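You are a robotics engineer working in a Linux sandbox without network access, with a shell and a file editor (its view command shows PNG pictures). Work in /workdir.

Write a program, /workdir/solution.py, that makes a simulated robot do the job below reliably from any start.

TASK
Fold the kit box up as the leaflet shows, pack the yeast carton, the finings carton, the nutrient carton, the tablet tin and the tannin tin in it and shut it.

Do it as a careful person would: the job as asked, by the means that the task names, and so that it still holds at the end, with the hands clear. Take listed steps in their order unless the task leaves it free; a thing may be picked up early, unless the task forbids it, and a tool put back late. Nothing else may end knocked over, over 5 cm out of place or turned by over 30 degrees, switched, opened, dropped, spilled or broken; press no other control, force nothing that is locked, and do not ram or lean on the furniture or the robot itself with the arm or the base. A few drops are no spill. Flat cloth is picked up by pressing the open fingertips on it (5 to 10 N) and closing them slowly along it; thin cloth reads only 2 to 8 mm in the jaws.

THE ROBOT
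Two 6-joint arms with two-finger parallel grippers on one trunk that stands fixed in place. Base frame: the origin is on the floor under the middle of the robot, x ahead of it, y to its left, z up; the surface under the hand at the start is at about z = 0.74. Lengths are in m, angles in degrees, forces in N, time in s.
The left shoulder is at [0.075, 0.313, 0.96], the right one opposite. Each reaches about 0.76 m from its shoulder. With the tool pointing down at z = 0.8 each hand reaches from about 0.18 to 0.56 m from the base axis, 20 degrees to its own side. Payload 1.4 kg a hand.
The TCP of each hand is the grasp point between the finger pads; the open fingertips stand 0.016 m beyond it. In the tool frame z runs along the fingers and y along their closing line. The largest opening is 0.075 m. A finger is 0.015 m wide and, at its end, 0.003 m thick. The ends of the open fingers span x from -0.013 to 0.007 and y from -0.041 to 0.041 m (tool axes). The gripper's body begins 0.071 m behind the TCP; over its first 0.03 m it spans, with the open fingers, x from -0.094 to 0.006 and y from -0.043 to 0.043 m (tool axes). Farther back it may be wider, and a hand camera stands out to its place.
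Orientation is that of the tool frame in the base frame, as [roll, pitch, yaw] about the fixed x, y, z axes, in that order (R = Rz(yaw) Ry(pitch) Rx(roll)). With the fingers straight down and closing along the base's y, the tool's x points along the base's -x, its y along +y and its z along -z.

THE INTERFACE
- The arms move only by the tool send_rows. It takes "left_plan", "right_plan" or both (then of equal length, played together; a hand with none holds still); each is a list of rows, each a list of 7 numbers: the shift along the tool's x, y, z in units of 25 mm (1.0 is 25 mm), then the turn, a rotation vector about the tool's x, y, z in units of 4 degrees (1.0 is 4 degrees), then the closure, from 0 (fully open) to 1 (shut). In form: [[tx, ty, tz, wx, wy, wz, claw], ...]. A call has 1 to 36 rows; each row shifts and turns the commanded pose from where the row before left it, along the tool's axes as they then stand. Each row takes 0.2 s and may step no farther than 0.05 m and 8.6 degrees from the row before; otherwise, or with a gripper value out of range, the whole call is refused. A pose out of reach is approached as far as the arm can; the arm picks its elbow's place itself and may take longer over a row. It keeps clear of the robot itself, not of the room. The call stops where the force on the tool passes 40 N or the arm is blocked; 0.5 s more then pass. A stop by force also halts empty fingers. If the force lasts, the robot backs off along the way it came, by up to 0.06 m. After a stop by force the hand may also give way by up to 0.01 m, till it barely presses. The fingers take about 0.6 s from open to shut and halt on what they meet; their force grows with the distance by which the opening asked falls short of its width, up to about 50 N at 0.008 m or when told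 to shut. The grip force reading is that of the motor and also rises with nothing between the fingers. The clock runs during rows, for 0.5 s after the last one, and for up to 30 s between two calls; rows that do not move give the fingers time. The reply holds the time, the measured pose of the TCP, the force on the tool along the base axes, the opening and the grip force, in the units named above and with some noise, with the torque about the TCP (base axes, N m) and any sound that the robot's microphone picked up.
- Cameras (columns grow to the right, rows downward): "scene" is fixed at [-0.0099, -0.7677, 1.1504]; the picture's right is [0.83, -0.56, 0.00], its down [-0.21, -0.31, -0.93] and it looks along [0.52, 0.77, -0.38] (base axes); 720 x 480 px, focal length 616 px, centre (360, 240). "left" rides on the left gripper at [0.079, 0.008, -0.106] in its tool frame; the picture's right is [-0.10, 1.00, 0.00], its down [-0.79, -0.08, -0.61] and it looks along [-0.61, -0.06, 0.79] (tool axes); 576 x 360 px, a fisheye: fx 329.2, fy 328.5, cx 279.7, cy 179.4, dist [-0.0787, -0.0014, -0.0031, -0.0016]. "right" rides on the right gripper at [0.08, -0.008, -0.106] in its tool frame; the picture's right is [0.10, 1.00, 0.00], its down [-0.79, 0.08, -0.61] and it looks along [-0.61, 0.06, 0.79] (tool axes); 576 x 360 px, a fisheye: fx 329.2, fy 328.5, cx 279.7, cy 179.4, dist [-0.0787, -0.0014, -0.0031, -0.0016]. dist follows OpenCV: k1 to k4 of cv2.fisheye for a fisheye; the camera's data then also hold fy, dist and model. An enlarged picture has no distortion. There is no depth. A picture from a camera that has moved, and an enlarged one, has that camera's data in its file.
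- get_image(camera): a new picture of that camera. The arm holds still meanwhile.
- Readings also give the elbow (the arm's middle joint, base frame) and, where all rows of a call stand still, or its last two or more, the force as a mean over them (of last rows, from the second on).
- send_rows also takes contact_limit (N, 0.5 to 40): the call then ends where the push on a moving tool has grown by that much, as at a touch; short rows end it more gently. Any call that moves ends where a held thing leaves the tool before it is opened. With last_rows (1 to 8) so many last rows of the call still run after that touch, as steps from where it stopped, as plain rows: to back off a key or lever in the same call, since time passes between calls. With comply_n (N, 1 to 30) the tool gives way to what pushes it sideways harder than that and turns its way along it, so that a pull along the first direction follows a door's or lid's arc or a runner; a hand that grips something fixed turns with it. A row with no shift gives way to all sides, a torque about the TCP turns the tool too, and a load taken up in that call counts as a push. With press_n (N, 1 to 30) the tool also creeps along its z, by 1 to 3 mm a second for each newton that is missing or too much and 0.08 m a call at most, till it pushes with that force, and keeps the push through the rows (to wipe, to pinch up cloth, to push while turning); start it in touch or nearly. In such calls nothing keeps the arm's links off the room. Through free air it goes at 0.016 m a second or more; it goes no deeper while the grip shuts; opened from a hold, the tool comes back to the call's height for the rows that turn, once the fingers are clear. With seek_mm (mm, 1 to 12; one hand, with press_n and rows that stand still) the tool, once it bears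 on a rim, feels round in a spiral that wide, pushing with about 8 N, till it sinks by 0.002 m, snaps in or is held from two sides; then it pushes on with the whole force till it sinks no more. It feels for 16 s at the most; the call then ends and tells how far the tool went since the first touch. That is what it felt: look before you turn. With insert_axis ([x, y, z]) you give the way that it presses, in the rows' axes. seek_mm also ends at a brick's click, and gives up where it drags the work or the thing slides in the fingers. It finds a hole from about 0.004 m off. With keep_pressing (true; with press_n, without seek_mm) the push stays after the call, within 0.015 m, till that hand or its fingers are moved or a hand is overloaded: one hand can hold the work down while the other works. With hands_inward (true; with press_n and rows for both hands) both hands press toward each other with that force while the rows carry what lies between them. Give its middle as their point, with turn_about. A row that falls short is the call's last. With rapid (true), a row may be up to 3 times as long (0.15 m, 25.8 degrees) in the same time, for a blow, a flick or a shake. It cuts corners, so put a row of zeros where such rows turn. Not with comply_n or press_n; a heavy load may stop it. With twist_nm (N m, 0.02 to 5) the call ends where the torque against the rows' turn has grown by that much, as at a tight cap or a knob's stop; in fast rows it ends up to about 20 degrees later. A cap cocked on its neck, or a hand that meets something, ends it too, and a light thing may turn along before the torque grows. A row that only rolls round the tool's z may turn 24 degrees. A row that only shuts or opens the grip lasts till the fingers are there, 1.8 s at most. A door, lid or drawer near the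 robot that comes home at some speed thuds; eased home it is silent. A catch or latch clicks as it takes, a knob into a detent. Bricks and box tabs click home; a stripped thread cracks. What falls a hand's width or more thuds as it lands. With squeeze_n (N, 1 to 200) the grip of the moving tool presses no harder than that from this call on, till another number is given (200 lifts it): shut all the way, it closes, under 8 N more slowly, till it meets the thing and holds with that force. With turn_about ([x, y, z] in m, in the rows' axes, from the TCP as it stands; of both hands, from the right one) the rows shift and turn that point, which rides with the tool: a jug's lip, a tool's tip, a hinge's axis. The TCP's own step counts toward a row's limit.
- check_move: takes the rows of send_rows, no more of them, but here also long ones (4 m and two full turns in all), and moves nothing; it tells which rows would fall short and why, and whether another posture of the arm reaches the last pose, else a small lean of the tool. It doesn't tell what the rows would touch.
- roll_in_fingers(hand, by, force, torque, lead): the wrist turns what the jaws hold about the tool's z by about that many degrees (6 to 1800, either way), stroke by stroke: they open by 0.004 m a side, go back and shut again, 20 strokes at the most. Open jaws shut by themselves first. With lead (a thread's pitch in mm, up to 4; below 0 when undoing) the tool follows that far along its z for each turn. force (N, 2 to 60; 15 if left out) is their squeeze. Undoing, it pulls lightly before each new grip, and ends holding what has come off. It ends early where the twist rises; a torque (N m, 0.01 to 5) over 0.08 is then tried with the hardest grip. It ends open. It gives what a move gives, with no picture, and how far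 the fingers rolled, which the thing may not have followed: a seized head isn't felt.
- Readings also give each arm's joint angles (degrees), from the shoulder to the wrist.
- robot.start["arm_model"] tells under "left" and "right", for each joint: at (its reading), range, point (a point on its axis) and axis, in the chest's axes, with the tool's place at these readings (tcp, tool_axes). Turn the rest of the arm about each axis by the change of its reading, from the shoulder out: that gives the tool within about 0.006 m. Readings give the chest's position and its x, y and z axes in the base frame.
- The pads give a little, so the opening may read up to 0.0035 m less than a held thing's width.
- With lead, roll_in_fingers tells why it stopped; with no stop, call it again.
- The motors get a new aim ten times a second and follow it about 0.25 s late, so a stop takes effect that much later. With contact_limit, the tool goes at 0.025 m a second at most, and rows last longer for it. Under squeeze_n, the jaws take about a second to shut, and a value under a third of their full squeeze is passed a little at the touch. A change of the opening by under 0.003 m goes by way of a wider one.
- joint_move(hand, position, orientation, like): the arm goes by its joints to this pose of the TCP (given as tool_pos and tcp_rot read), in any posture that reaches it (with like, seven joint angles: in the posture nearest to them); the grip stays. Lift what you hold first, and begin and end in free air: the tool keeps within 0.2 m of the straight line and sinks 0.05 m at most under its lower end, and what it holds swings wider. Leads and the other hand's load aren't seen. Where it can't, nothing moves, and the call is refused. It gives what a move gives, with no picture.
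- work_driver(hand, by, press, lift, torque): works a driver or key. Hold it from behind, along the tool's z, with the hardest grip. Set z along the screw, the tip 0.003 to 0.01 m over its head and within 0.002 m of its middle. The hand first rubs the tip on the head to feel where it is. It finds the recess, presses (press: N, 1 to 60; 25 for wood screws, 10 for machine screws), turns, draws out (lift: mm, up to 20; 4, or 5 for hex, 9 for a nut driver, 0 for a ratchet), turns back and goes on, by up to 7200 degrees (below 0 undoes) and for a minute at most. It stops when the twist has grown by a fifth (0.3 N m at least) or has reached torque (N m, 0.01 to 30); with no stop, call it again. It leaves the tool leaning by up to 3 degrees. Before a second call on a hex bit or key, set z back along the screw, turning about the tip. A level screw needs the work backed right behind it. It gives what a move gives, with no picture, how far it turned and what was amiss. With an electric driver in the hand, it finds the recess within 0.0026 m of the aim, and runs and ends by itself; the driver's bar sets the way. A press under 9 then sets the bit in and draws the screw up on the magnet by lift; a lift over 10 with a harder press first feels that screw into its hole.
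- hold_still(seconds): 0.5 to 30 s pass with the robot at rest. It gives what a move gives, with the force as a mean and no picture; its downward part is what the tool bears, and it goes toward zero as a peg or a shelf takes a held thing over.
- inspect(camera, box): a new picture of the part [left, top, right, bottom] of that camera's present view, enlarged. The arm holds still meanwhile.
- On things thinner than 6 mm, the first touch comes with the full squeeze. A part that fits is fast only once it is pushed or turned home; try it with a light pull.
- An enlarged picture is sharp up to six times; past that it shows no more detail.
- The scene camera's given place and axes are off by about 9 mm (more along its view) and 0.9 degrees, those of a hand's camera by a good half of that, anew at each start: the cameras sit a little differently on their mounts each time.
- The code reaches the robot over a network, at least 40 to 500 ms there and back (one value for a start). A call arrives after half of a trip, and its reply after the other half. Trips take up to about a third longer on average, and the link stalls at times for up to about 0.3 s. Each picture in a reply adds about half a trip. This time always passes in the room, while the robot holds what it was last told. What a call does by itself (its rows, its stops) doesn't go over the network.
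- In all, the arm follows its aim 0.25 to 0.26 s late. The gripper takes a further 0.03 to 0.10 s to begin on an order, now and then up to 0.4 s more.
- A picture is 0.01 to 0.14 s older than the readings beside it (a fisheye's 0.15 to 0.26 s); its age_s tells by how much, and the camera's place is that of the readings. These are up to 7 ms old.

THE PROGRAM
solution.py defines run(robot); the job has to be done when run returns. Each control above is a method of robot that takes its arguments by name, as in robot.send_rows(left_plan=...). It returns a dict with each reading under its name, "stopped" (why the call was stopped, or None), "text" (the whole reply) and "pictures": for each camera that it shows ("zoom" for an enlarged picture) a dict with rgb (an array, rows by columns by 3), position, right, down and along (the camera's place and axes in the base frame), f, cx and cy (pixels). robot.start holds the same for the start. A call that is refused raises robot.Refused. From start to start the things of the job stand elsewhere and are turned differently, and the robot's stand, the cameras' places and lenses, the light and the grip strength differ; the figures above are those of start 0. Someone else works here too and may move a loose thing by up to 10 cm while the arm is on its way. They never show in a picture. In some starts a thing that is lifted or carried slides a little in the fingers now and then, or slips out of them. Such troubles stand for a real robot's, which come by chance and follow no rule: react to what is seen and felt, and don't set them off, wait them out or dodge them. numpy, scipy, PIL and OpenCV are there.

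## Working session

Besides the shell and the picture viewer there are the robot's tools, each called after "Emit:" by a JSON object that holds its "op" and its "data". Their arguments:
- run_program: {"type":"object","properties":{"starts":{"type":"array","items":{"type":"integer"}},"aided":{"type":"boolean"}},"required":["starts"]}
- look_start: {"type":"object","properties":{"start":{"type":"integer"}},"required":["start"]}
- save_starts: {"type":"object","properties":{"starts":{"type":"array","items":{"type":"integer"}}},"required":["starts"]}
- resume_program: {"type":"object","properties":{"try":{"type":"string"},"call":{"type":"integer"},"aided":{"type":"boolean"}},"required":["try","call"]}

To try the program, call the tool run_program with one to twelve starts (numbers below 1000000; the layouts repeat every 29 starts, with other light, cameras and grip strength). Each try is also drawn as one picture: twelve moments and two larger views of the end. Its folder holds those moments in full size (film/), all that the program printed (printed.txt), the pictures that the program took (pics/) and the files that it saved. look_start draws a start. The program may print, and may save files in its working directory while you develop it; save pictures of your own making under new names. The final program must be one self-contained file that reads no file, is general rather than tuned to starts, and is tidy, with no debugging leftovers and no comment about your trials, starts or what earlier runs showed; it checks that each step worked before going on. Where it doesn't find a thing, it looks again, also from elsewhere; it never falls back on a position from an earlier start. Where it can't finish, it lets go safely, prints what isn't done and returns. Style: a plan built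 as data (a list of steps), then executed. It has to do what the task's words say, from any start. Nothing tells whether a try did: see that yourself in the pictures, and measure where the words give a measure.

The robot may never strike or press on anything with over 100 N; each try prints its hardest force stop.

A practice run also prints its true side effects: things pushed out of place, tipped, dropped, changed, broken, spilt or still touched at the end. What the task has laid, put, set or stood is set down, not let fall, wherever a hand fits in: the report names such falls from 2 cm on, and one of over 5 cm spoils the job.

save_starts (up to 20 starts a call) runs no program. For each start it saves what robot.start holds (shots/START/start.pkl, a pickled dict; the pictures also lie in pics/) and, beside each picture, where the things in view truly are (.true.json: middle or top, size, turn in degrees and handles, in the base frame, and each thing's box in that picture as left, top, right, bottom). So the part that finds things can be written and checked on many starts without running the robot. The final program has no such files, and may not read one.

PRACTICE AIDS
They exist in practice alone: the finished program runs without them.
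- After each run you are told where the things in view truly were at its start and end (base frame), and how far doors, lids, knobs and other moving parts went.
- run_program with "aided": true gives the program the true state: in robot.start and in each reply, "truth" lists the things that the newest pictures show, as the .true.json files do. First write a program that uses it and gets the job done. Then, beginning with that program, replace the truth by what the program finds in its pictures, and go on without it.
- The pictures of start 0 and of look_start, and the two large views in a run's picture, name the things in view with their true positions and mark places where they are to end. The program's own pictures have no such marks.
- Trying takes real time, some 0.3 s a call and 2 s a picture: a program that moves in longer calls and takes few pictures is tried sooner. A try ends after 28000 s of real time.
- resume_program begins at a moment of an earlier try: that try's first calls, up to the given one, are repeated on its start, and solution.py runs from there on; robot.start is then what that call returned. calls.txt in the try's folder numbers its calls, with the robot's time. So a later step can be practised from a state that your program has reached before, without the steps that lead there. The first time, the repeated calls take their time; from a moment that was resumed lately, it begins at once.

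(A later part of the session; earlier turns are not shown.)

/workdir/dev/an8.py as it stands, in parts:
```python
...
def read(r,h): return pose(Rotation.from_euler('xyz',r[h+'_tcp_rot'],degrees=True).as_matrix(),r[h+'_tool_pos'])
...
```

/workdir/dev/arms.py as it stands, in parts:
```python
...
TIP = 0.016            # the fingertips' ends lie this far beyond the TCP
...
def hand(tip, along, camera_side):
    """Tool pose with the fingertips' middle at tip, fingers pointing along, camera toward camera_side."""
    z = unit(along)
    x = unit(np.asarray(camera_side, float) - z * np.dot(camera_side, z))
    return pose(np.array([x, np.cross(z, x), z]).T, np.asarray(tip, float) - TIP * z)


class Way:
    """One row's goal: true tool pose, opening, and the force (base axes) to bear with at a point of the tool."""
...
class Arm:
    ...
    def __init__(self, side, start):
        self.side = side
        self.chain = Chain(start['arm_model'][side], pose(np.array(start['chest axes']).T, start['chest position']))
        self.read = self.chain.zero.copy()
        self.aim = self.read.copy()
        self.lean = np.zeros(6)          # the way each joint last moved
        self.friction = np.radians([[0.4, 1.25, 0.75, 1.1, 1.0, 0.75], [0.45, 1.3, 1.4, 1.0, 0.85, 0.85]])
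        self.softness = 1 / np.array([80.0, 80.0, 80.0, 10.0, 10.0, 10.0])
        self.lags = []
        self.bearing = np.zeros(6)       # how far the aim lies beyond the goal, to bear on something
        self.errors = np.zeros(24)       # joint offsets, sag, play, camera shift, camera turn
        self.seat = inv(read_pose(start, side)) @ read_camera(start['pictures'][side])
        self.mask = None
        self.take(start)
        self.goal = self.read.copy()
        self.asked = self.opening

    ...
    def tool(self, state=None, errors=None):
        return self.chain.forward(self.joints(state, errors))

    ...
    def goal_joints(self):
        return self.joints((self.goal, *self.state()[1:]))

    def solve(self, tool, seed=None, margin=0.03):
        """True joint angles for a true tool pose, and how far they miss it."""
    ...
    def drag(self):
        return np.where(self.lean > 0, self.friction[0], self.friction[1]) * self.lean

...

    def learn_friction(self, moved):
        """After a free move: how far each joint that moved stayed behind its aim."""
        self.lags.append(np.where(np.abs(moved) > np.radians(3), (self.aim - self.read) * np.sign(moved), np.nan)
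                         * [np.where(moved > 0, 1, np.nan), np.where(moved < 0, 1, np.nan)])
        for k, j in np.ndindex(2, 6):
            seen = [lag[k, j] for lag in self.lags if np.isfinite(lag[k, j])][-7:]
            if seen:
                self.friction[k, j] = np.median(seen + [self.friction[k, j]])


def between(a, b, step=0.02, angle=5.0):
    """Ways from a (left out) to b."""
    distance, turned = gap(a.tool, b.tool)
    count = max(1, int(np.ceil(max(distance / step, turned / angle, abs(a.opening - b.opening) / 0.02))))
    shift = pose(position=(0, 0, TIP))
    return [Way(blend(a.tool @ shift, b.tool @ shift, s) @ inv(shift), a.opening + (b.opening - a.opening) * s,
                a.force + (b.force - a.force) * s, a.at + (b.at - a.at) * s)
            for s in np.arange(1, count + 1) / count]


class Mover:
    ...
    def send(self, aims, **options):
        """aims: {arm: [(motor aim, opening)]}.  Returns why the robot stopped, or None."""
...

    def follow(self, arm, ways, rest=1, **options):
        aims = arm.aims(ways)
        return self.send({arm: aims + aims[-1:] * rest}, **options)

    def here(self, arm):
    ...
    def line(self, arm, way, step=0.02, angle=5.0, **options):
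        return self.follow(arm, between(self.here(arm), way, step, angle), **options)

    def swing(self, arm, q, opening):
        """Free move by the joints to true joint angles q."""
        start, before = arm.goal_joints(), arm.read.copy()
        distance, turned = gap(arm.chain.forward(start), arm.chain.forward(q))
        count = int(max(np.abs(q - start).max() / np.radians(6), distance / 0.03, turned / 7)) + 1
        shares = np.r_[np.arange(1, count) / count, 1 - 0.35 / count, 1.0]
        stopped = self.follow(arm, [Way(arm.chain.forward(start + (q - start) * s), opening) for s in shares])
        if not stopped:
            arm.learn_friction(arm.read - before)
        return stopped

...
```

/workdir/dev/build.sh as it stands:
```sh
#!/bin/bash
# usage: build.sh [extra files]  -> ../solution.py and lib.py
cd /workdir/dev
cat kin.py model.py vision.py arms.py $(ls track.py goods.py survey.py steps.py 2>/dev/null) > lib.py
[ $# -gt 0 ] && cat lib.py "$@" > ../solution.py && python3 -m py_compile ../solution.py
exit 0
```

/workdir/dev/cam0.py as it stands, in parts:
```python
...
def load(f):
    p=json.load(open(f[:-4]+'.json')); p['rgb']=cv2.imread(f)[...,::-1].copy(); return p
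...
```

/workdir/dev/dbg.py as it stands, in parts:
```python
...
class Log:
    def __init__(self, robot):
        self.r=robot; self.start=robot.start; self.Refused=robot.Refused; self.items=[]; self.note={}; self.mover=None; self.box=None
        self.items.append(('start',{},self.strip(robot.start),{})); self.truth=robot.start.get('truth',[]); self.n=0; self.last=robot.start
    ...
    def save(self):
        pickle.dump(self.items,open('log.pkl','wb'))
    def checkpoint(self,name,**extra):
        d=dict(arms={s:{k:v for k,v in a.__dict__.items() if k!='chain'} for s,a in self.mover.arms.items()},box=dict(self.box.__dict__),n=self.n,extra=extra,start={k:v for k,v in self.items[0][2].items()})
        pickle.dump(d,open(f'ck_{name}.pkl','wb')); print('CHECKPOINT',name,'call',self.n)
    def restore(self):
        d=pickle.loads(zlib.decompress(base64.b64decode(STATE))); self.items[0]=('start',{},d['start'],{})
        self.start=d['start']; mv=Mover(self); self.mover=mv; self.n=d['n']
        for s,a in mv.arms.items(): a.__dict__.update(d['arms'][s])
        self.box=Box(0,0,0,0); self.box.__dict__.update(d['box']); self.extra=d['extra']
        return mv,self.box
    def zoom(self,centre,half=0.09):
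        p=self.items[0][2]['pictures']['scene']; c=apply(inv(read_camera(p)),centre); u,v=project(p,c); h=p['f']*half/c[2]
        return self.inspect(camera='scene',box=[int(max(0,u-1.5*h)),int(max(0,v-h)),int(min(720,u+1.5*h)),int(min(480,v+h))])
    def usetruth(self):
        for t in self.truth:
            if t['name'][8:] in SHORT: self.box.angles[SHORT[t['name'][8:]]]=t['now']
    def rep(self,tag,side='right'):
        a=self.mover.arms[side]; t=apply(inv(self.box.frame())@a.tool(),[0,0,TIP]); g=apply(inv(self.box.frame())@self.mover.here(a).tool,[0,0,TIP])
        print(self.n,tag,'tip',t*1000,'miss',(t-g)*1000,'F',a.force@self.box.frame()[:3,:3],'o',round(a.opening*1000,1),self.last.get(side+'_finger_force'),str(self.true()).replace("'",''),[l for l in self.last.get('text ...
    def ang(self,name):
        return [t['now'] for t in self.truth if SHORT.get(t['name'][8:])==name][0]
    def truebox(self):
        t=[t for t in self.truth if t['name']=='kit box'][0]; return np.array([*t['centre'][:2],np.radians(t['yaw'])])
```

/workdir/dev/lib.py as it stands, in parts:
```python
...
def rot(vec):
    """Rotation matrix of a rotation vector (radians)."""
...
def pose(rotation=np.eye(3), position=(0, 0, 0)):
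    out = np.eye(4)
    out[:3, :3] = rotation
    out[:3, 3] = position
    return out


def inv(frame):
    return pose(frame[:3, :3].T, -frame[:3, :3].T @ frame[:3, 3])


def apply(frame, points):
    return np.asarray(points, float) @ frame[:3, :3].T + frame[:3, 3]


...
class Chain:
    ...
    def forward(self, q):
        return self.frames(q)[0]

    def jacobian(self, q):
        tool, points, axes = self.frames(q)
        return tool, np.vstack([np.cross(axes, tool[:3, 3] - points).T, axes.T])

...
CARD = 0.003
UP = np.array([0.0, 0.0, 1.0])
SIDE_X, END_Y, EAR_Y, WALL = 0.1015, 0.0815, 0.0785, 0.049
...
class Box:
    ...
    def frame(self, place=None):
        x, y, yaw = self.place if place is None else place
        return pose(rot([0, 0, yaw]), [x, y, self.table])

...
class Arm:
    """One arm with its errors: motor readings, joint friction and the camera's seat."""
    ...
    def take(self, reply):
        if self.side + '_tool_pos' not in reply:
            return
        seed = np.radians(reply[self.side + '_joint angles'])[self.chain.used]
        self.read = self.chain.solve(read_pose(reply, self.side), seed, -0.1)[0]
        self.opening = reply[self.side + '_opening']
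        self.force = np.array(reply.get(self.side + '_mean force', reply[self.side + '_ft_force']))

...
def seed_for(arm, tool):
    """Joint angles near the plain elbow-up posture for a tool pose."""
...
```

View /workdir/pics/m.png

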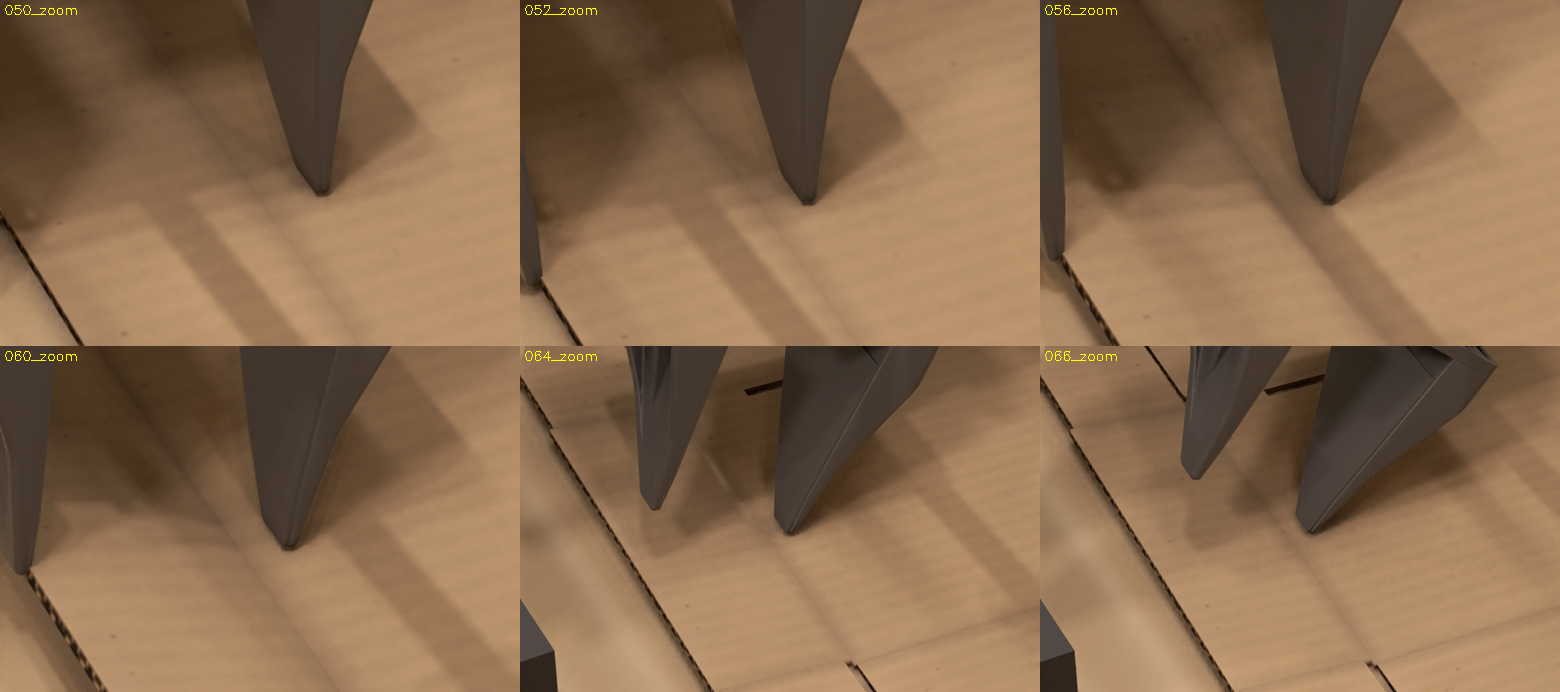

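```bash
cd /workdir/dev
cat > an12.py <<'E'
import pickle,sys
from lib import *
np.set_printoptions(precision=2,suppress=True,linewidth=220)
L=pickle.load(open(sys.argv[1],'rb'))
a=Arm('right',{**L[0][2]})
prev=None
for i,(n,kw,r,note) in enumerate(L):
    if n!='send_rows' or 'right_plan' not in kw: continue
    a.take(r); s=note['arms']['right']
    if prev is not None:
        print(i,len(kw['right_plan']),'dgoal',np.degrees(s['goal']-pg),'aim-read',np.degrees(s['aim']-a.read),'read-goal',np.degrees(a.read-s['goal']),'lean',s['lean'].round(1))
    prev=a.read.copy(); pg=s['goal']
E
python3 an12.py ../runs/007_start5/log.pkl
```

```text
5 13 dgoal [-42.81 -11.15  21.21  -3.17   5.01  28.39] aim-read [-0.32 -1.99  0.87 -1.14  0.84  1.08] read-goal [-0.09  0.69 -0.12  0.14  0.16 -0.23] lean [-1. -1.  1. -1.  1.  1.]
8 11 dgoal [ 48.87 -29.37  33.25 -16.25  48.29  16.07] aim-read [ 0.4  -1.53  1.26 -1.53  1.16  0.83] read-goal [-0.   -0.11 -0.45  0.46 -0.24  0.12] lean [ 1. -1.  1. -1.  1.  1.]
10 9 dgoal [ 14.88 -23.32  24.35 -21.45 -20.69  29.68] aim-read [ 0.26 -0.64  0.96 -1.58 -1.21  1.18] read-goal [ 0.14 -1.   -0.09  0.44  0.06 -0.22] lean [ 1. -1.  1. -1. -1.  1.]
12 12 dgoal [-56.15  14.3   -2.79 -10.91 -13.9  -40.88] aim-read [-0.13  1.01 -1.14 -1.3  -0.65 -0.76] read-goal [-0.24  0.38  0.15 -0.04 -0.53 -0.09] lean [-1.  1. -1. -1. -1. -1.]
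14 19 dgoal [ 56.16  19.6  -19.34  -4.03   9.38 -57.56] aim-read [ 0.21  1.18 -1.1  -1.33  0.68 -1.21] read-goal [ 0.19  0.21  0.12 -0.01  0.24  0.41] lean [ 1.  1. -1. -1.  1. -1.]
16 8 dgoal [23.02  1.1  -6.18 28.51 32.67 27.74] aim-read [ 0.2   1.17 -1.15  1.44  1.01  1.01] read-goal [ 0.13  0.12  0.16 -0.34 -0.13 -0.06] lean [ 1.  1. -1.  1.  1.  1.]
18 11 dgoal [-45.9   32.6  -45.65  31.19  -6.55 -16.75] aim-read [-0.27  1.69 -1.43  1.58 -0.94 -0.77] read-goal [-0.05 -0.46  0.39 -0.31 -0.25 -0.03] lean [-1.  1. -1.  1. -1. -1.]
20 11 dgoal [-14.49 -22.41  32.6  -35.22 -45.33 -36.94] aim-read [-0.59 -1.88  0.89 -1.3  -1.28 -1.15] read-goal [ 0.27  0.35  0.07 -0.03  0.1   0.36] lean [-1. -1.  1. -1. -1. -1.]
22 16 dgoal [ 28.31 -17.19  17.13  -0.03  40.41 -50.64] aim-read [ 0.35 -1.38  0.83 -0.55  1.05 -1.07] read-goal [-0.09 -0.15  0.13 -0.74 -0.17  0.29] lean [ 1. -1.  1. -1.  1. -1.]
24 9 dgoal [-21.53 -23.77  30.7  -11.13 -38.63 -21.42] aim-read [-0.91 -0.82  0.77 -0.94 -1.38 -1.55] read-goal [ 0.58 -0.71  0.15 -0.38  0.2   0.62] lean [-1. -1.  1. -1. -1. -1.]
26 12 dgoal [-32.54  39.19 -58.75  50.33  -4.26 -11.85] aim-read [-0.52  1.33 -1.14  1.4  -1.01 -0.95] read-goal [ 0.2  -0.1   0.05  0.04 -0.17 -0.12] lean [-1.  1. -1.  1. -1. -1.]
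28 19 dgoal [100.44   2.31   6.28 -14.    44.    62.28] aim-read [ 0.28  1.12  0.69 -1.18  1.03  0.93] read-goal [-0.03  0.16  0.2  -0.13 -0.03  0.08] lean [ 1.  1.  1. -1.  1.  1.]
30 25 dgoal [-18.49   0.32 -12.48  20.05   0.39 135.62] aim-read [-0.37  0.28 -0.66  1.05  0.86  1.26] read-goal [ 0.02  1.02 -0.48  0.39  0.15 -0.26] lean [-1.  1. -1.  1.  1.  1.]
32 17 dgoal [-32.04  10.1    7.59 -32.64 -21.21 -85.64] aim-read [-0.37  1.17  1.17 -1.63 -0.94 -1.09] read-goal [ 0.01  0.14 -0.3   0.33 -0.24  0.02] lean [-1.  1.  1. -1. -1. -1.]
34 6 dgoal [-0.    5.21  2.81 -8.04  0.   -0.  ] aim-read [-0.37  1.22  1.   -1.42 -0.75 -0.88] read-goal [-0.01  0.09 -0.11  0.12 -0.33 -0.2 ] lean [-1.  1.  1. -1. -1. -1.]
35 2 dgoal [0. 0. 0. 0. 0. 0.] aim-read [-0.36 -1.37  1.03 -1.36  0.95 -0.87] read-goal [-0.02 -0.01 -0.03 -0.06 -0.04 -0.21] lean [-1. -1.  1. -1.  1. -1.]
36 4 dgoal [ 0.    0.65  0.2  -0.85  0.17 -0.  ] aim-read [-0.35  1.23  0.78 -1.21  0.81 -0.86] read-goal [-0.03  0.08  0.1  -0.1   0.2  -0.22] lean [-1.  1.  1. -1.  1. -1.]
37 4 dgoal [ 0.    0.53  0.15 -0.68  0.   -0.  ] aim-read [-0.34  1.39  0.89 -1.27  0.82 -0.85] read-goal [-0.04 -0.07 -0.01 -0.03  0.2  -0.23] lean [-1.  1.  1. -1.  1. -1.]
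38 4 dgoal [-0.    0.27  0.07 -0.34 -0.   -0.  ] aim-read [-0.35  1.3   0.99 -1.28  0.82 -0.86] read-goal [-0.02  0.02 -0.1  -0.03  0.19 -0.22] lean [-1.  1.  1. -1.  1. -1.]
39 4 dgoal [-0.    0.27  0.06 -0.33 -0.    0.  ] aim-read [-0.34  1.45  0.99 -1.43  0.82 -0.85] read-goal [-0.04 -0.13 -0.1   0.12  0.2  -0.23] lean [-1.  1.  1. -1.  1. -1.]
40 4 dgoal [ 0.    0.27  0.06 -0.33 -0.   -0.  ] aim-read [-0.33  1.69  1.08 -1.76  0.82 -0.85] read-goal [-0.04 -0.37 -0.19  0.46  0.2  -0.23] lean [-1.  1.  1. -1.  1. -1.]
41 4 dgoal [-0.   -0.48 -0.11  0.58 -0.   -0.  ] aim-read [-0.34 -0.84  0.58  0.67  0.86 -0.86] read-goal [-0.03  0.02 -0.04  0.02  0.2  -0.23] lean [-1.  -1.   0.2  1.   1.  -1. ]
42 4 dgoal [ 0.    0.   -0.01  0.    0.    0.  ] aim-read [-0.32 -0.08  0.84  0.05  0.9  -0.84] read-goal [-0.05  0.01  0.01 -0.12  0.2  -0.24] lean [-1.  -1.   0.2  1.   1.  -1. ]
43 4 dgoal [ 0.  0. -0.  0.  0.  0.] aim-read [-0.32  1.35  1.46 -1.41  0.98 -0.84] read-goal [-0.05  0.02  0.05 -0.17  0.2  -0.24] lean [-1.  -1.   0.2  1.   1.  -1. ]
45 5 dgoal [ 0.   -2.21 -0.7   2.89  0.    0.  ] aim-read [-0.31 -2.   -1.04  1.4   0.8  -0.82] read-goal [-0.07  0.47 -0.09  0.04  0.21 -0.26] lean [-1. -1. -1.  1.  1. -1.]
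46 2 dgoal [0. 0. 0. 0. 0. 0.] aim-read [ 0.04 -2.22  0.83  0.79 -0.88  0.81] read-goal [ 0.19  0.22 -0.03  0.64 -0.11  0.1 ] lean [ 1. -1.  1.  1. -1.  1.]
47 2 dgoal [0. 0. 0. 0. 0. 0.] aim-read [-0.24 -1.87  0.66 -1.11  0.75  0.69] read-goal [-0.09 -0.35  0.14 -0.06  0.16  0.21] lean [-1. -1.  1. -1.  1.  1.]
48 2 dgoal [0. 0. 0. 0. 0. 0.] aim-read [ 0.06  1.32 -0.91 -1.15 -0.87 -0.96] read-goal [ 0.18 -0.14 -0.11 -0.02 -0.12 -0.02] lean [ 1.  1. -1. -1. -1. -1.]
49 6 dgoal [ 0.81 -3.41  6.34 -2.91 -0.17  0.54] aim-read [ 0.11 -2.22  1.35 -1.7  -1.12  0.88] read-goal [ 0.15  0.69 -0.46  0.4   0.02  0.13] lean [ 1. -1.  1. -1. -1.  1.]
50 2 dgoal [0. 0. 0. 0. 0. 0.] aim-read [-0.22 -2.09  1.18 -1.48 -1.    0.74] read-goal [-0.12 -0.12  0.17 -0.22 -0.1   0.26] lean [-1. -1.  1. -1. -1.  1.]
51 6 dgoal [-3.51 -0.3   0.55 -0.25  0.   -3.23] aim-read [-0.49 -1.59  0.65 -1.03 -0.8  -0.92] read-goal [ 0.12  0.06  0.24 -0.28 -0.27 -0.17] lean [-1. -1.  1. -1. -1. -1.]
52 2 dgoal [0. 0. 0. 0. 0. 0.] aim-read [-0.4  -1.71 -0.54  0.84  0.86 -0.7 ] read-goal [-0.09  0.12 -0.48  0.46  0.05 -0.38] lean [-1. -1. -1.  1.  1. -1.]
53 2 dgoal [0. 0. 0. 0. 0. 0.] aim-read [ 0.1  -1.78  0.93 -1.23  0.9   0.86] read-goal [ 0.13  0.07 -0.13  0.06  0.02  0.04] lean [ 1. -1.  1. -1.  1.  1.]
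54 2 dgoal [0. 0. 0. 0. 0. 0.] aim-read [-0.27 -1.81  0.93 -1.14  0.8   0.76] read-goal [-0.06  0.03  0.   -0.04  0.11  0.15] lean [-1. -1.  1. -1.  1.  1.]
55 2 dgoal [-0.05  0.92 -1.59  0.77  0.17  0.15] aim-read [-0.32  1.06 -0.31  0.78  0.89  0.55] read-goal [-0.06  0.25 -0.82  0.66  0.12  0.45] lean [-1.  1. -1.  1.  1.  1.]
56 2 dgoal [0. 0. 0. 0. 0. 0.] aim-read [ 0.03 -1.48  0.86 -1.34 -0.83 -1.29] read-goal [ 0.21  0.1  -0.07  0.17 -0.16  0.32] lean [ 1. -1.  1. -1. -1. -1.]
57 2 dgoal [0. 0. 0. 0. 0. 0.] aim-read [-0.3  -1.51  0.79 -1.22  0.66 -1.27] read-goal [-0.03  0.03  0.07 -0.12  0.25 -0.02] lean [-1. -1.  1. -1.  1. -1.]
58 2 dgoal [0. 0. 0. 0. 0. 0.] aim-read [-0.24 -1.6  -0.88  0.87 -0.88 -1.01] read-goal [-0.09  0.11 -0.14  0.42 -0.11 -0.28] lean [-1. -1. -1.  1. -1. -1.]
59 2 dgoal [ 0.93 -0.04 -0.06  0.03 -0.17  0.45] aim-read [ 0.09 -1.67 -0.56  0.83 -1.18  0.75] read-goal [ 0.17  0.14 -0.57  0.61  0.08  0.26] lean [ 1. -1. -1.  1. -1.  1.]
60 2 dgoal [0. 0. 0. 0. 0. 0.] aim-read [-0.16 -1.74  1.18 -1.38 -0.87 -1.08] read-goal [-0.18  0.07 -0.38  0.21 -0.23  0.11] lean [-1. -1.  1. -1. -1. -1.]
61 2 dgoal [0. 0. 0. 0. 0. 0.] aim-read [ 0.07 -1.84  1.08 -1.47  0.82 -1.02] read-goal [0.16 0.09 0.09 0.09 0.1  0.05] lean [ 1. -1.  1. -1.  1. -1.]
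62 2 dgoal [0. 0. 0. 0. 0. 0.] aim-read [-0.32 -1.89 -0.52 -1.31 -0.83 -1.04] read-goal [-0.02  0.06 -0.5  -0.16 -0.16  0.07] lean [-1. -1. -1. -1. -1. -1.]
63 7 dgoal [ 2.29  0.51 -6.36  5.9   0.    2.29] aim-read [ 0.28  1.26 -0.73  0.94 -0.82  1.05] read-goal [-0.02  0.06 -0.4   0.49 -0.26 -0.04] lean [ 1.  1. -1.  1. -1.  1.]
64 2 dgoal [0. 0. 0. 0. 0. 0.] aim-read [ 0.33 -1.28  0.97 -1.2   0.89  0.79] read-goal [-0.07 -0.1  -0.18  0.02  0.02  0.21] lean [ 1. -1.  1. -1.  1.  1.]
65 2 dgoal [0. 0. 0. 0. 0. 0.] aim-read [ 0.23  1.16  1.23 -1.35  0.78 -1.05] read-goal [ 0.09  0.02 -0.26  0.18  0.13  0.08] lean [ 1.  1.  1. -1.  1. -1.]
66 2 dgoal [0. 0. 0. 0. 0. 0.] aim-read [-0.17  1.05  1.25 -1.39 -0.83 -0.99] read-goal [-0.16  0.13 -0.02  0.04 -0.16  0.02] lean [-1.  1.  1. -1. -1. -1.]
68 6 dgoal [-0.39 -2.25 -1.47  3.65  0.17 -0.2 ] aim-read [-0.41 -1.96 -1.16  1.2   0.81 -0.95] read-goal [ 0.18  0.43  0.03  0.24  0.21 -0.13] lean [-0.6 -1.  -1.   1.   1.  -1. ]
```

```bash
cd /workdir/dev; python3 - <<'E'
s=open('arms.py').read()
a=s.index("    def learn_friction"); b=s.index("def between")
s=s[:a]+'''    def learn_friction(self, moved):
        """After a move in free air: how far each joint that moved stayed behind its aim."""
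        for j in np.flatnonzero((np.abs(moved) > np.radians(0.3)) & (moved * self.lean > 0) & (np.abs(self.lean) > 0.99)):
            lag = np.clip((self.aim[j] - self.read[j]) * self.lean[j], 0, np.radians(2.6))
            self.friction[int(self.lean[j] < 0), j] += 0.7 * (lag - self.friction[int(self.lean[j] < 0), j])


'''+s[b:]
s=s.replace("        self.lags = []\n","")
s=s.replace('''    def follow(self, arm, ways, rest=1, **options):
        aims = arm.aims(ways)
        return self.send({arm: aims + aims[-1:] * rest}, **options)
''','''    def follow(self, arm, ways, rest=1, free=False, **options):
        before, aims = arm.read.copy(), arm.aims(ways)
        stopped = self.send({arm: aims + aims[-1:] * rest}, **options)
        if free and not stopped:
            arm.learn_friction(arm.read - before)
        return stopped
''')
a=s.index("        stopped = self.follow(arm, [Way(arm.chain.forward(start")
s=s[:a]+'''        return self.follow(arm, [Way(arm.chain.forward(start + (q - start) * s), opening) for s in shares], free=True)

    def trim(self, arm, within=0.001, rounds=2):
        """Nudge the joints that rest off their goal, till the fingertips are where they were sent."""
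        for _ in range(rounds):
            miss, before = arm.goal - arm.read, arm.read.copy()
            _, jac = arm.chain.jacobian(arm.read)
            if np.linalg.norm(jac[:3] @ miss) < within and np.abs(miss).max() < np.radians(0.7):
                return
            off = np.abs(miss) * np.maximum(np.linalg.norm(jac[:3], axis=0), 0.08) > within / 2
            onward = off & (miss * arm.lean > 0) & (np.abs(arm.lean) > 0.99)
            arm.lean = np.where(off, np.sign(miss), arm.lean)
            aim = np.where(onward, arm.aim + miss, np.where(off, arm.goal + 0.9 * arm.drag(), arm.aim))
            self.send({arm: [(aim, arm.asked)] * 2})
            arm.learn_friction((arm.read - before) * off * 3)
'''
s=s.replace("        start, before = arm.goal_joints(), arm.read.copy()\n","        start = arm.goal_joints()\n")
open('arms.py','w').write(s)
s=open('dbg.py').read()
s+='''    def sync(self):
        """box pose and angles from the truth, in the calibrated frame"""
        t=self.truebox(); T=pose(rot([0,0,t[2]]),[t[0],t[1],self.box.table])
        if 'gauge' not in self.extra: self.extra['gauge']=self.box.frame()@inv(T)
        T=self.extra['gauge']@T; self.box.place=np.array([T[0,3],T[1,3],np.arctan2(T[1,0],T[0,0])]); self.usetruth()
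        return self.box.frame()
'''
s=s.replace("extra=extra,","extra={**getattr(self,'extra',{}),**extra},")
s=s.replace("self.note={};","self.note={}; self.extra={};")
open('dbg.py','w').write(s)
E
cat > exp7.py <<'E'
class Pinch:
    def __init__(s,B,hinge,out,cam,L,d):
        s.B,s.h,s.out,s.cam,s.L,s.d=B,np.array([*hinge,0.]),np.array([*out,0.]),np.array([*cam,0.]),L,d
    def way(s,tilt,opening,F=0,share=1,lift=0,ask=None):
        t=np.radians(tilt); y=np.cos(t)*s.out+np.sin(t)*UP; z=np.sin(t)*s.out-np.cos(t)*UP
        T=hand(s.h-s.d*s.out+(CARD+lift)*UP+(opening/2+.003)*y,z,s.cam); k=np.sign(T[:3,1]@y)
        return Way(s.B@T,opening if ask is None else ask,[0,0,-F],[0,-k*(opening/2+.002)*(2*share-1),TIP])
    def span(s,tilt,fold):
        t,f=np.radians([tilt,fold]); return s.d*np.cos(t)+s.L*np.cos(f-t)+.0015*abs(np.sin(f-t))-.0015*np.sin(t)-.003
    def depth(s,tilt,fold):
        t,f=np.radians([tilt,fold]); return s.L*np.sin(f-t)-s.d*np.sin(t)
    def fold(s,tilt,depth):
        return tilt+np.degrees(np.arcsin(np.clip((depth+s.d*np.sin(np.radians(tilt)))/s.L,-1,1)))
    def measure(s,arm,tilt=0):
        t=apply(inv(s.B)@arm.tool(),[0,0,TIP]); s.d=arm.opening/2+.003-(t-s.h)@s.out
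def run(robot):
    robot=Log(robot); mv,box=robot.restore(); arm=mv.arms['right']; B=robot.sync()
    C=apply(B,[.11,0,.03])
    p=Pinch(B,(SIDE_X,0),(1,0),(0,1),.0485,.020)
    w=p.way(-2,.072,lift=.04); q,e=arm.solve(w.tool,seed_for(arm,w.tool))
    mv.swing(arm,q,w.opening); robot.rep('hover')
    mv.line(arm,p.way(-2,.072,lift=.015),.008,free=True); robot.rep('15')
    mv.line(arm,p.way(-2,.072,lift=.006),.004,free=True); robot.rep('6'); mv.trim(arm); robot.rep('trim')
    mv.follow(arm,[p.way(-2,.072,lift=.003),p.way(-2,.072),p.way(-2,.072,3,.5),p.way(-2,.072,3,.5),p.way(-2,.072,10,.5),p.way(-2,.072,18,.5)]); robot.rep('press')
    p.measure(arm); print('d',p.d); o=p.span(-2,0)
    mv.follow(arm,[p.way(-2,o+.002,18,.6),p.way(-2,o,18,.6,ask=o-.007)],rest=3,squeeze_n=14); robot.rep('close')
    for a,b in ((0,12),(14,26),(28,40)):
        ws=[]
        for t in np.linspace(a,b,5):
            o=p.span(t,p.fold(t,.002)); ws.append(p.way(t,o,22,.8,ask=o-.007))
        mv.follow(arm,ws); robot.rep((b,round(p.fold(b,.002)),round(o*1000)))
    robot.zoom(C,.06)
    f=p.fold(40,.002)-20
    mv.follow(arm,[p.way(t,p.span(t,f)+.006,10) for t in (40,40,33,26,19,12,6,0)],squeeze_n=8); robot.rep('untilt'); robot.zoom(C,.06)
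    f+=3; s=p.depth(0,f); o=p.span(0,f)
    mv.follow(arm,[p.way(0,o,14,ask=o-.003)],rest=2); robot.rep('close')
    for a,b in ((4,15),(19,30)):
        ws=[]
        for t in np.linspace(a,b,4):
            o=p.span(t,p.fold(t,s)); ws.append(p.way(t,o,16,ask=o-.003))
        mv.follow(arm,ws); robot.rep((b,round(p.fold(b,s)),round(o*1000)))
    mv.line(arm,p.way(30,p.span(30,108),14),.003,rest=3); robot.rep('108'); robot.zoom(C,.06)
    mv.line(arm,p.way(30,.05,8),.005,rest=2); robot.rep('open')
    mv.line(arm,p.way(10,.055,4)); mv.line(arm,p.way(10,.055,0,lift=.08)); robot.rep('up');  robot.zoom(C,.06)
    robot.hold_still(seconds=10); robot.rep('10s')
    robot.checkpoint('side')
    robot.hold_still(seconds=30); robot.rep('40s')
    robot.save()
E
./build.sh dbg.py state.py exp7.py
```

```text
(no output)
```

Emit:
{"op": "resume_program", "data": {"try": "007_start5", "call": 33, "aided": true}}

```text
start 5: the program ran to its end; ended at 148 s after 22 calls; force stops 0; side effects: none; picture: runs/010_start5/film.png
truly, at the start (base frame, m): kit box middle [0.402, -0.283, 0.741], turned 177.0 degrees; yeast carton middle [0.449, 0.094, 0.754], turned -105.0 degrees; kit box inside top [0.402, -0.285, 0.743], turned 177.0 degrees; finings carton middle [0.369, 0.073, 0.755], turned -105.0 degrees; nutrient carton middle [0.311, 0.132, 0.755], turned -105.0 degrees; tablet tin middle [0.425, 0.004, 0.755], turned -105.0 degrees; tannin tin middle [0.286, 0.042, 0.755], turned -105.0 degrees; kit box right front ear middle [0.283, -0.168, 0.741], turned to -0.0 degrees (shut 90.0, open 0.0); kit box front wall middle [0.408, -0.177, 0.741], turned to -0.0 degrees (shut 90.0, open 0.0); kit box wall top middle [0.41, -0.149, 0.741],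 turned to -0.0 degrees (shut 90.0, open 0.0); kit box right side middle [0.276, -0.275, 0.741], turned to 0.0 degrees (shut 90.0, open 0.0); kit box inner wall middle [0.412, -0.122, 0.741], turned to -0.0 degrees (shut 90.0, open 0.0); kit box right back ear middle [0.27, -0.381, 0.741], turned to 0.0 degrees (shut 90.0, open 0.0); kit box back wall middle [0.396, -0.389, 0.741], turned to -0.0 degrees (shut 90.0, open 0.0); kit box left front ear middle [0.534, -0.183, 0.741], turned to -0.0 degrees (shut 90.0, open 0.0); kit box left side middle [0.528, -0.29, 0.741], turned to 0.0 degrees (shut 90.0, open 0.0)
truly, at the end (base frame, m): kit box middle [0.395, -0.281, 0.741], turned 177.0 degrees; yeast carton middle [0.449, 0.094, 0.754], turned -105.0 degrees; kit box inside top [0.395, -0.282, 0.743], turned 177.0 degrees; finings carton middle [0.369, 0.073, 0.755], turned -105.0 degrees; nutrient carton middle [0.311, 0.132, 0.755], turned -105.0 degrees; tablet tin middle [0.425, 0.004, 0.755], turned -105.0 degrees; tannin tin middle [0.286, 0.042, 0.755], turned -105.0 degrees; kit box right side middle [0.269, -0.274, 0.742], turned to 0.1 degrees (shut 90.0, open 0.0); kit box right front ear middle [0.274, -0.167, 0.742], turned to 0.0 degrees (shut 90.0, open 0.0); kit box right back ear middle [0.264, -0.38, 0.742], turned to 0.1 degrees (shut 90.0, open 0.0); kit box front wall middle [0.4, -0.174, 0.742], turned to 0.0 degrees (shut 90.0, open 0.0); kit box back wall middle [0.39, -0.387, 0.741], turned to 0.0 degrees (shut 90.0, open 0.0); kit box wall top middle [0.402, -0.147, 0.742], turned to -0.0 degrees (shut 90.0, open 0.0); kit box inner wall middle [0.403, -0.119, 0.742], turned to -0.0 degrees (shut 90.0, open 0.0); kit box right lid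 wing middle [0.269, -0.485, 0.742], turned to 0.0 degrees (shut 90.0, open 0.0); kit box left side middle [0.521, -0.287, 0.742], turned to 0.1 degrees (shut 90.0, open 0.0)
truly, parts that move: kit box right front ear turns from 90 (shut) to 0 (open) degrees: -0 at the start, -0 to -0 on the way, 0 at the end; kit box front wall turns from 90 (shut) to 0 (open) degrees: -0 at the start, -0 to -0 on the way, 0 at the end; kit box wall top turns from 90 (shut) to 0 (open) degrees: -0 at the start, -0 to -0 on the way, -0 at the end; kit box right side turns from 90 (shut) to 0 (open) degrees: 0 at the start, 0 to 0.8 on the way, 0.1 at the end; kit box inner wall turns from 90 (shut) to 0 (open) degrees: -0 at the start, -0 to -0 on the way, -0 at the end; kit box right back ear turns from 90 (shut) to 0 (open) degrees: 0 at the start, 0 to 0.1 on the way, 0.1 at the end; kit box back wall turns from 90 (shut) to 0 (open) degrees: -0 at the start, -0 to 0.1 on the way, 0 at the end; kit box left front ear turns from 90 (shut) to 0 (open) degrees: -0 at the start, -0 to -0 on the way, -0 at the end
34 hover tip [119.5   0.8  42.4] miss [-0.8  0.8  0.8] F [-1.6  0.6 -0.7] o 72.2 0.1 {box: (402, -283, 741, 177.0, 0)} 
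35 15 tip [122.9   0.8  15. ] miss [ 2.6  0.9 -1.6] F [0.2 0.2 2.1] o 72.2 0.2 {box: (402, -283, 741, 177.0, 0)} 
36 6 tip [120.   -0.3   7.1] miss [-0.4 -0.2 -0.5] F [-0.   0.5  1.4] o 72.2 0.0 {box: (402, -283, 741, 177.0, 0)} 
36 trim tip [120.   -0.3   7.1] miss [-0.4 -0.2 -0.5] F [-0.   0.5  1.4] o 72.2 0.0 {box: (402, -283, 741, 177.0, 0)} 
37 press tip [122.3  -1.2   2.4] miss [ 2.  -1.1  0.7] F [ 0.5 -0.8 24.6] o 72.1 0.0 {box: (402, -283, 741, 177.0, 0)} 
d 0.018217918954649956
38 close tip [120.4  -1.2   2.2] miss [ 2.5 -1.1  0.4] F [ 4.7 -2.1 21.1] o 64.6 15.2 {box: (401, -283, 741, 177.0, 0), side+: 0.8} 
39 (12, 19, 63) tip [114.8  -2.3   9.6] miss [-1.9 -2.3 -0.5] F [-0.1  0.3 21.1] o 56.1 0.1 {box: (400, -283, 741, 177.0, 0)} 
40 (26, 38, 60) tip [111.5  -3.   15.9] miss [-1.5 -2.9 -1.5] F [ 2.   0.3 23. ] o 57.9 0.1 {box: (400, -283, 741, 177.0, 0)} 
41 (40, 56, 57) tip [103.4  -3.2  18.2] miss [-3.9 -3.1 -5. ] F [ 3.2 -1.  20.7] o 48.7 0.0 {box: (400, -282, 741, 177.0, 0)} 
43 untilt tip [120.8  -1.8   3.4] miss [ 4.2 -1.7  0.4] F [-0.8 -0.   7.6] o 60.5 0.0 {box: (398, -282, 741, 177.0, 0)} 
45 close tip [118.6  -2.7   3.9] miss [ 5.8 -2.6  0.9] F [ 3.  -2.9 17.7] o 51.4 0.0 {box: (397, -281, 741, 177.0, 0)} 
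46 (15, 62, 48) tip [113.3  -3.3  10. ] miss [ 4.1 -3.3  0.1] F [ 1.2 -0.9 15.7] o 44.6 0.1 {box: (396, -281, 741, 177.0, 0)} 
47 (30, 85, 41) tip [106.4  -3.7  12.7] miss [ 3.  -3.6 -1.9] F [ 2.6 -1.4 14.6] o 36.2 0.1 {box: (396, -281, 741, 177.0, 0)} 
48 108 tip [102.2  -3.9   9.6] miss [ 6.3 -3.9 -0.6] F [ 3.  -1.3 12.5] o 24.1 0.1 {box: (395, -281, 741, 177.0, 0)} 
50 open tip [113.7  -3.4  16.7] miss [ 6.4 -3.3 -0.2] F [-1.4  0.4  6.8] o 49.4 0.0 {box: (395, -281, 741, 177.0, 0)} 
52 up tip [110.9  -1.5  90. ] miss [-2.3 -1.4  1.8] F [ 0.1  0.6 -0.1] o 54.5 0.0 {box: (395, -281, 741, 177.0, 0)} 
54 10s tip [110.9  -1.5  90. ] miss [-2.3 -1.4  1.8] F [ 0.1  0.6 -0.1] o 54.5 0.0 {box: (395, -281, 741, 177.0, 0)} 
CHECKPOINT side call 54
55 40s tip [110.9  -1.5  90. ] miss [-2.3 -1.4  1.8] F [ 0.1  0.6 -0.1] o 54.5 0.0 {box: (395, -281, 741, 177.0, 0)}
```

```bash
cd /workdir/dev; sed -n '1,/def measure/p' exp7.py > pinch0.py; sed -n '/def measure/{n;p}' exp7.py >> pinch0.py; cat > exp8.py <<'E'
def run(robot):
    robot=Log(robot); mv,box=robot.restore(); arm=mv.arms['right']; B=robot.sync()
    C=apply(B,[.14,0,.005])
    p=Pinch(B,(SIDE_X,0),(1,0),(0,1),.0485,.020)
    w=p.way(-2,.072,lift=.04); q,e=arm.solve(w.tool,seed_for(arm,w.tool))
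    mv.swing(arm,q,w.opening)
    for t0,F,sq,rate,d in ((-3,20,15,1,.02),(-3,20,15,3,.02),(-2,20,15,1,.02),(-4.5,20,15,3,.02),(-3,12,9,1,.02),(-3,20,15,3,.008)):
        B=robot.sync(); p=Pinch(B,(SIDE_X,0),(1,0),(0,1),.0485,d); O=d+.052
        up=max(0,np.sin(np.radians(-t0))*(O+.003)-.003)
        print('---',t0,F,sq,rate,d)
        mv.line(arm,p.way(t0,O,lift=.015),.008,free=True)
        mv.line(arm,p.way(t0,O,lift=.007),.004,free=True); mv.trim(arm)
        mv.follow(arm,[p.way(t0,O,lift=.003),p.way(t0,O,lift=up),p.way(t0,O,3,.5),p.way(t0,O,3,.5),p.way(t0,O,F/2,.5),p.way(t0,O,F,.5)])
        p.measure(arm); o=p.span(t0,0); ask=o-.009
        mv.follow(arm,[p.way(t0,o,F,.5,ask=ask)],rest=4,squeeze_n=sq); robot.rep(('close',round(p.d*1000))); print('  tilt',np.degrees(np.arcsin(arm.tool()[2,1])).round(1))
        for a,b in ((t0,t0+3),(t0+3,t0+9)):
            st=mv.follow(arm,[p.way(t,o,F,min(1,.5+(t-t0)/6),ask=ask) for t in np.arange(a+rate,b+.01,rate)]); robot.rep(b)
        if robot.ang('side+')>5:
            robot.hold_still(seconds=3); robot.rep('3s')
            if rate==1 and t0==-3 and F==20:
                robot.zoom(C,.02)
                for s in (11,8,6,4,3,2):
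                    mv.follow(arm,[p.way(b,o,F,1,ask=ask)],rest=4,squeeze_n=s); robot.rep(('sq',s))
                    if robot.ang('side+')<3: break
        mv.follow(arm,[p.way(b,O,5)],rest=2)
    robot.save()
E
./build.sh dbg.py state.py pinch0.py exp8.py
```

```text
(no output)
```

Emit:
{"op": "resume_program", "data": {"try": "007_start5", "call": 33, "aided": true}}

```text
start 5: the program ran to its end; ended at 165 s after 51 calls; force stops 2, the hardest at 40 N; side effects: kit box is still touched; picture: runs/011_start5/film.png
truly, at the start (base frame, m): kit box middle [0.402, -0.283, 0.741], turned 177.0 degrees; yeast carton middle [0.449, 0.094, 0.754], turned -105.0 degrees; kit box inside top [0.402, -0.285, 0.743], turned 177.0 degrees; finings carton middle [0.369, 0.073, 0.755], turned -105.0 degrees; nutrient carton middle [0.311, 0.132, 0.755], turned -105.0 degrees; tablet tin middle [0.425, 0.004, 0.755], turned -105.0 degrees; tannin tin middle [0.286, 0.042, 0.755], turned -105.0 degrees; kit box right front ear middle [0.283, -0.168, 0.741], turned to -0.0 degrees (shut 90.0, open 0.0); kit box front wall middle [0.408, -0.177, 0.741], turned to -0.0 degrees (shut 90.0, open 0.0); kit box wall top middle [0.41, -0.149, 0.741], turned to -0.0 degrees (shut 90.0, open 0.0); kit box right side middle [0.276, -0.275, 0.741], turned to 0.0 degrees (shut 90.0, open 0.0); kit box inner wall middle [0.412, -0.122, 0.741], turned to -0.0 degrees (shut 90.0, open 0.0); kit box right back ear middle [0.27, -0.381, 0.741], turned to 0.0 degrees (shut 90.0, open 0.0); kit box back wall middle [0.396, -0.389, 0.741], turned to -0.0 degrees (shut 90.0, open 0.0); kit box left front ear middle [0.534, -0.183, 0.741], turned to -0.0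 degrees (shut 90.0, open 0.0); kit box left side middle [0.528, -0.29, 0.741], turned to 0.0 degrees (shut 90.0, open 0.0)
truly, at the end (base frame, m): kit box middle [0.387, -0.282, 0.741], turned 177.0 degrees; yeast carton middle [0.449, 0.094, 0.754], turned -105.0 degrees; kit box inside top [0.387, -0.284, 0.743], turned 177.0 degrees; finings carton middle [0.369, 0.073, 0.755], turned -105.0 degrees; nutrient carton middle [0.311, 0.132, 0.755], turned -105.0 degrees; tablet tin middle [0.425, 0.004, 0.755], turned -105.0 degrees; tannin tin middle [0.286, 0.042, 0.755], turned -105.0 degrees; kit box right side middle [0.261, -0.276, 0.742], turned to 0.1 degrees (shut 90.0, open 0.0); kit box right front ear middle [0.266, -0.169, 0.742], turned to 0.1 degrees (shut 90.0, open 0.0); kit box right back ear middle [0.256, -0.381, 0.742], turned to 0.3 degrees (shut 90.0, open 0.0); kit box front wall middle [0.392, -0.176, 0.742], turned to 0.0 degrees (shut 90.0, open 0.0); kit box back wall middle [0.382, -0.388, 0.742], turned to 0.1 degrees (shut 90.0, open 0.0); kit box wall top middle [0.393, -0.148, 0.742], turned to -0.0 degrees (shut 90.0, open 0.0); kit box inner wall middle [0.395, -0.121, 0.742], turned to -0.0 degrees (shut 90.0, open 0.0); kit box right lid wing middle [0.261, -0.487, 0.742], turned to 0.1 degrees (shut 90.0, open 0.0); kit box lid middle [0.377, -0.489, 0.742], turned to -0.1 degrees (shut 90.0, open 0.0)
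truly, parts that move: kit box right front ear turns from 90 (shut) to 0 (open) degrees: -0 at the start, -0 to 0.1 on the way, 0.1 at the end; kit box front wall turns from 90 (shut) to 0 (open) degrees: -0 at the start, -0 to 0.1 on the way, 0 at the end; kit box wall top turns from 90 (shut) to 0 (open) degrees: -0 at the start, -0 to -0 on the way, -0 at the end; kit box right side turns from 90 (shut) to 0 (open) degrees: 0 at the start, 0 to 12.7 on the way, 0.1 at the end; kit box inner wall turns from 90 (shut) to 0 (open) degrees: -0 at the start, -0 to -0 on the way, -0 at the end; kit box right back ear turns from 90 (shut) to 0 (open) degrees: 0 at the start, 0 to 0.3 on the way, 0.3 at the end; kit box back wall turns from 90 (shut) to 0 (open) degrees: -0 at the start, -0 to 0.1 on the way, 0.1 at the end; kit box left front ear turns from 90 (shut) to 0 (open) degrees: -0 at the start, -0 to -0 on the way, -0 at the end
{box: (399, -283, 741, 177.0, 0), side+: 12.2} 
--- -2 20 15 1 0.02
56 ('close', 15) tip [121.5  -0.3   2.1] miss [ 2.  -0.2  0.3] F [ 2.8 -0.9 24.8] o 64.2 14.3 {box: (397, -282, 741, 177.0, 0)} 
  tilt -1.7
57 1 tip [123.3  -0.6   4.1] miss [ 3.7 -0.5  0.6] F [ 2.1 -1.2 23.6] o 64.1 13.5 {box: (397, -282, 741, 177.0, 0), side+: 4.8} 
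58 7 tip [121.4  -1.3   7.5] miss [ 2.1 -1.2  0.5] F [ 2.3 -2.5 22.1] o 63.8 10.8 {box: (397, -282, 741, 177.0, 0), side+: 12.6} 
59 3s tip [121.4  -1.3   7.5] miss [ 2.1 -1.2  0.5] F [ 2.3 -2.5 22.1] o 63.8 10.8 {box: (397, -282, 741, 177.0, 0), side+: 12.7} 
--- -4.5 20 15 3 0.02
  STOP call 64 stopped in row 5 (right hand): the force on the tool passed its limit at 40 N (the readings are from after the stop); the commanded pose is now the measured one | clock: 127.4
65 ('close', 13) tip [130.4   0.8   2.6] miss [-0.1  0.2  0.3] F [-0.   0.2  0.8] o 52.8 0.2 {box: (393, -283, 741, 177.0, 0), back ear+: 0.3} 
  tilt -2.7
66 -1.5 tip [132.9   0.9   2.8] miss [12.7  1.1  0.7] F [ 2.5 -2.3 25.6] o 49.6 1.7 {box: (393, -283, 741, 177.0, 0), side+: 3.5, back ear+: 0.3} 
67 4.5 tip [130.3  -0.1   6.6] miss [10.1  0.   1.1] F [ 1.1 -0.9 23.2] o 49.4 0.1 {box: (393, -283, 741, 177.0, 0), side+: 0.6, back ear+: 0.3} 
--- -3 12 9 1 0.02
72 ('close', 18) tip [121.   -0.6   2.2] miss [ 3.2 -0.5  1. ] F [ 2.9 -2.2 14.6] o 63.0 12.3 {box: (392, -283, 741, 177.0, 0), side+: 0.7, back ear+: 0.3} 
  tilt -2.0
73 0 tip [122.   -0.3   3.7] miss [ 4.2 -0.2  0.7] F [ 3.2 -0.5 15.3] o 62.7 11.5 {box: (392, -283, 741, 177.0, 0), side+: 4.5, back ear+: 0.3} 
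74 6 tip [121.2  -0.4   7.1] miss [ 3.5 -0.3  0.5] F [ 3.3  0.7 14.5] o 62.2 9.7 {box: (392, -283, 741, 177.0, 0), side+: 11.8, back ear+: 0.3} 
75 3s tip [121.2  -0.4   7.1] miss [ 3.5 -0.3  0.5] F [ 3.3  0.7 14.5] o 62.2 9.7 {box: (392, -283, 741, 177.0, 0), side+: 11.9, back ear+: 0.3} 
--- -3 20 15 3 0.008
80 ('close', 2) tip [130.9  -0.3   2.2] miss [ 4.9 -0.2  0.6] F [ 1.9 -1.6 24.6] o 50.9 10.8 {box: (387, -282, 741, 177.0, 0), back ear+: 0.3} 
  tilt -2.2
81 0 tip [132.   -0.7   3.7] miss [ 5.9 -0.6  0.7] F [ 1.8 -1.9 22.8] o 50.7 10.1 {box: (387, -282, 741, 177.0, 0), side+: 3.6, back ear+: 0.3} 
82 6 tip [130.5  -1.4   6.8] miss [ 4.6 -1.3  1. ] F [ 3.5 -0.8 22.8] o 50.6 15.7 {box: (387, -282, 741, 177.0, 0), side+: 10.6, back ear+: 0.3} 
83 3s tip [130.5  -1.4   6.8] miss [ 4.6 -1.3  1. ] F [ 3.5 -0.8 22.8] o 50.6 15.7 {box: (387, -282, 741, 177.0, 0), side+: 10.7, back ear+: 0.3}
```

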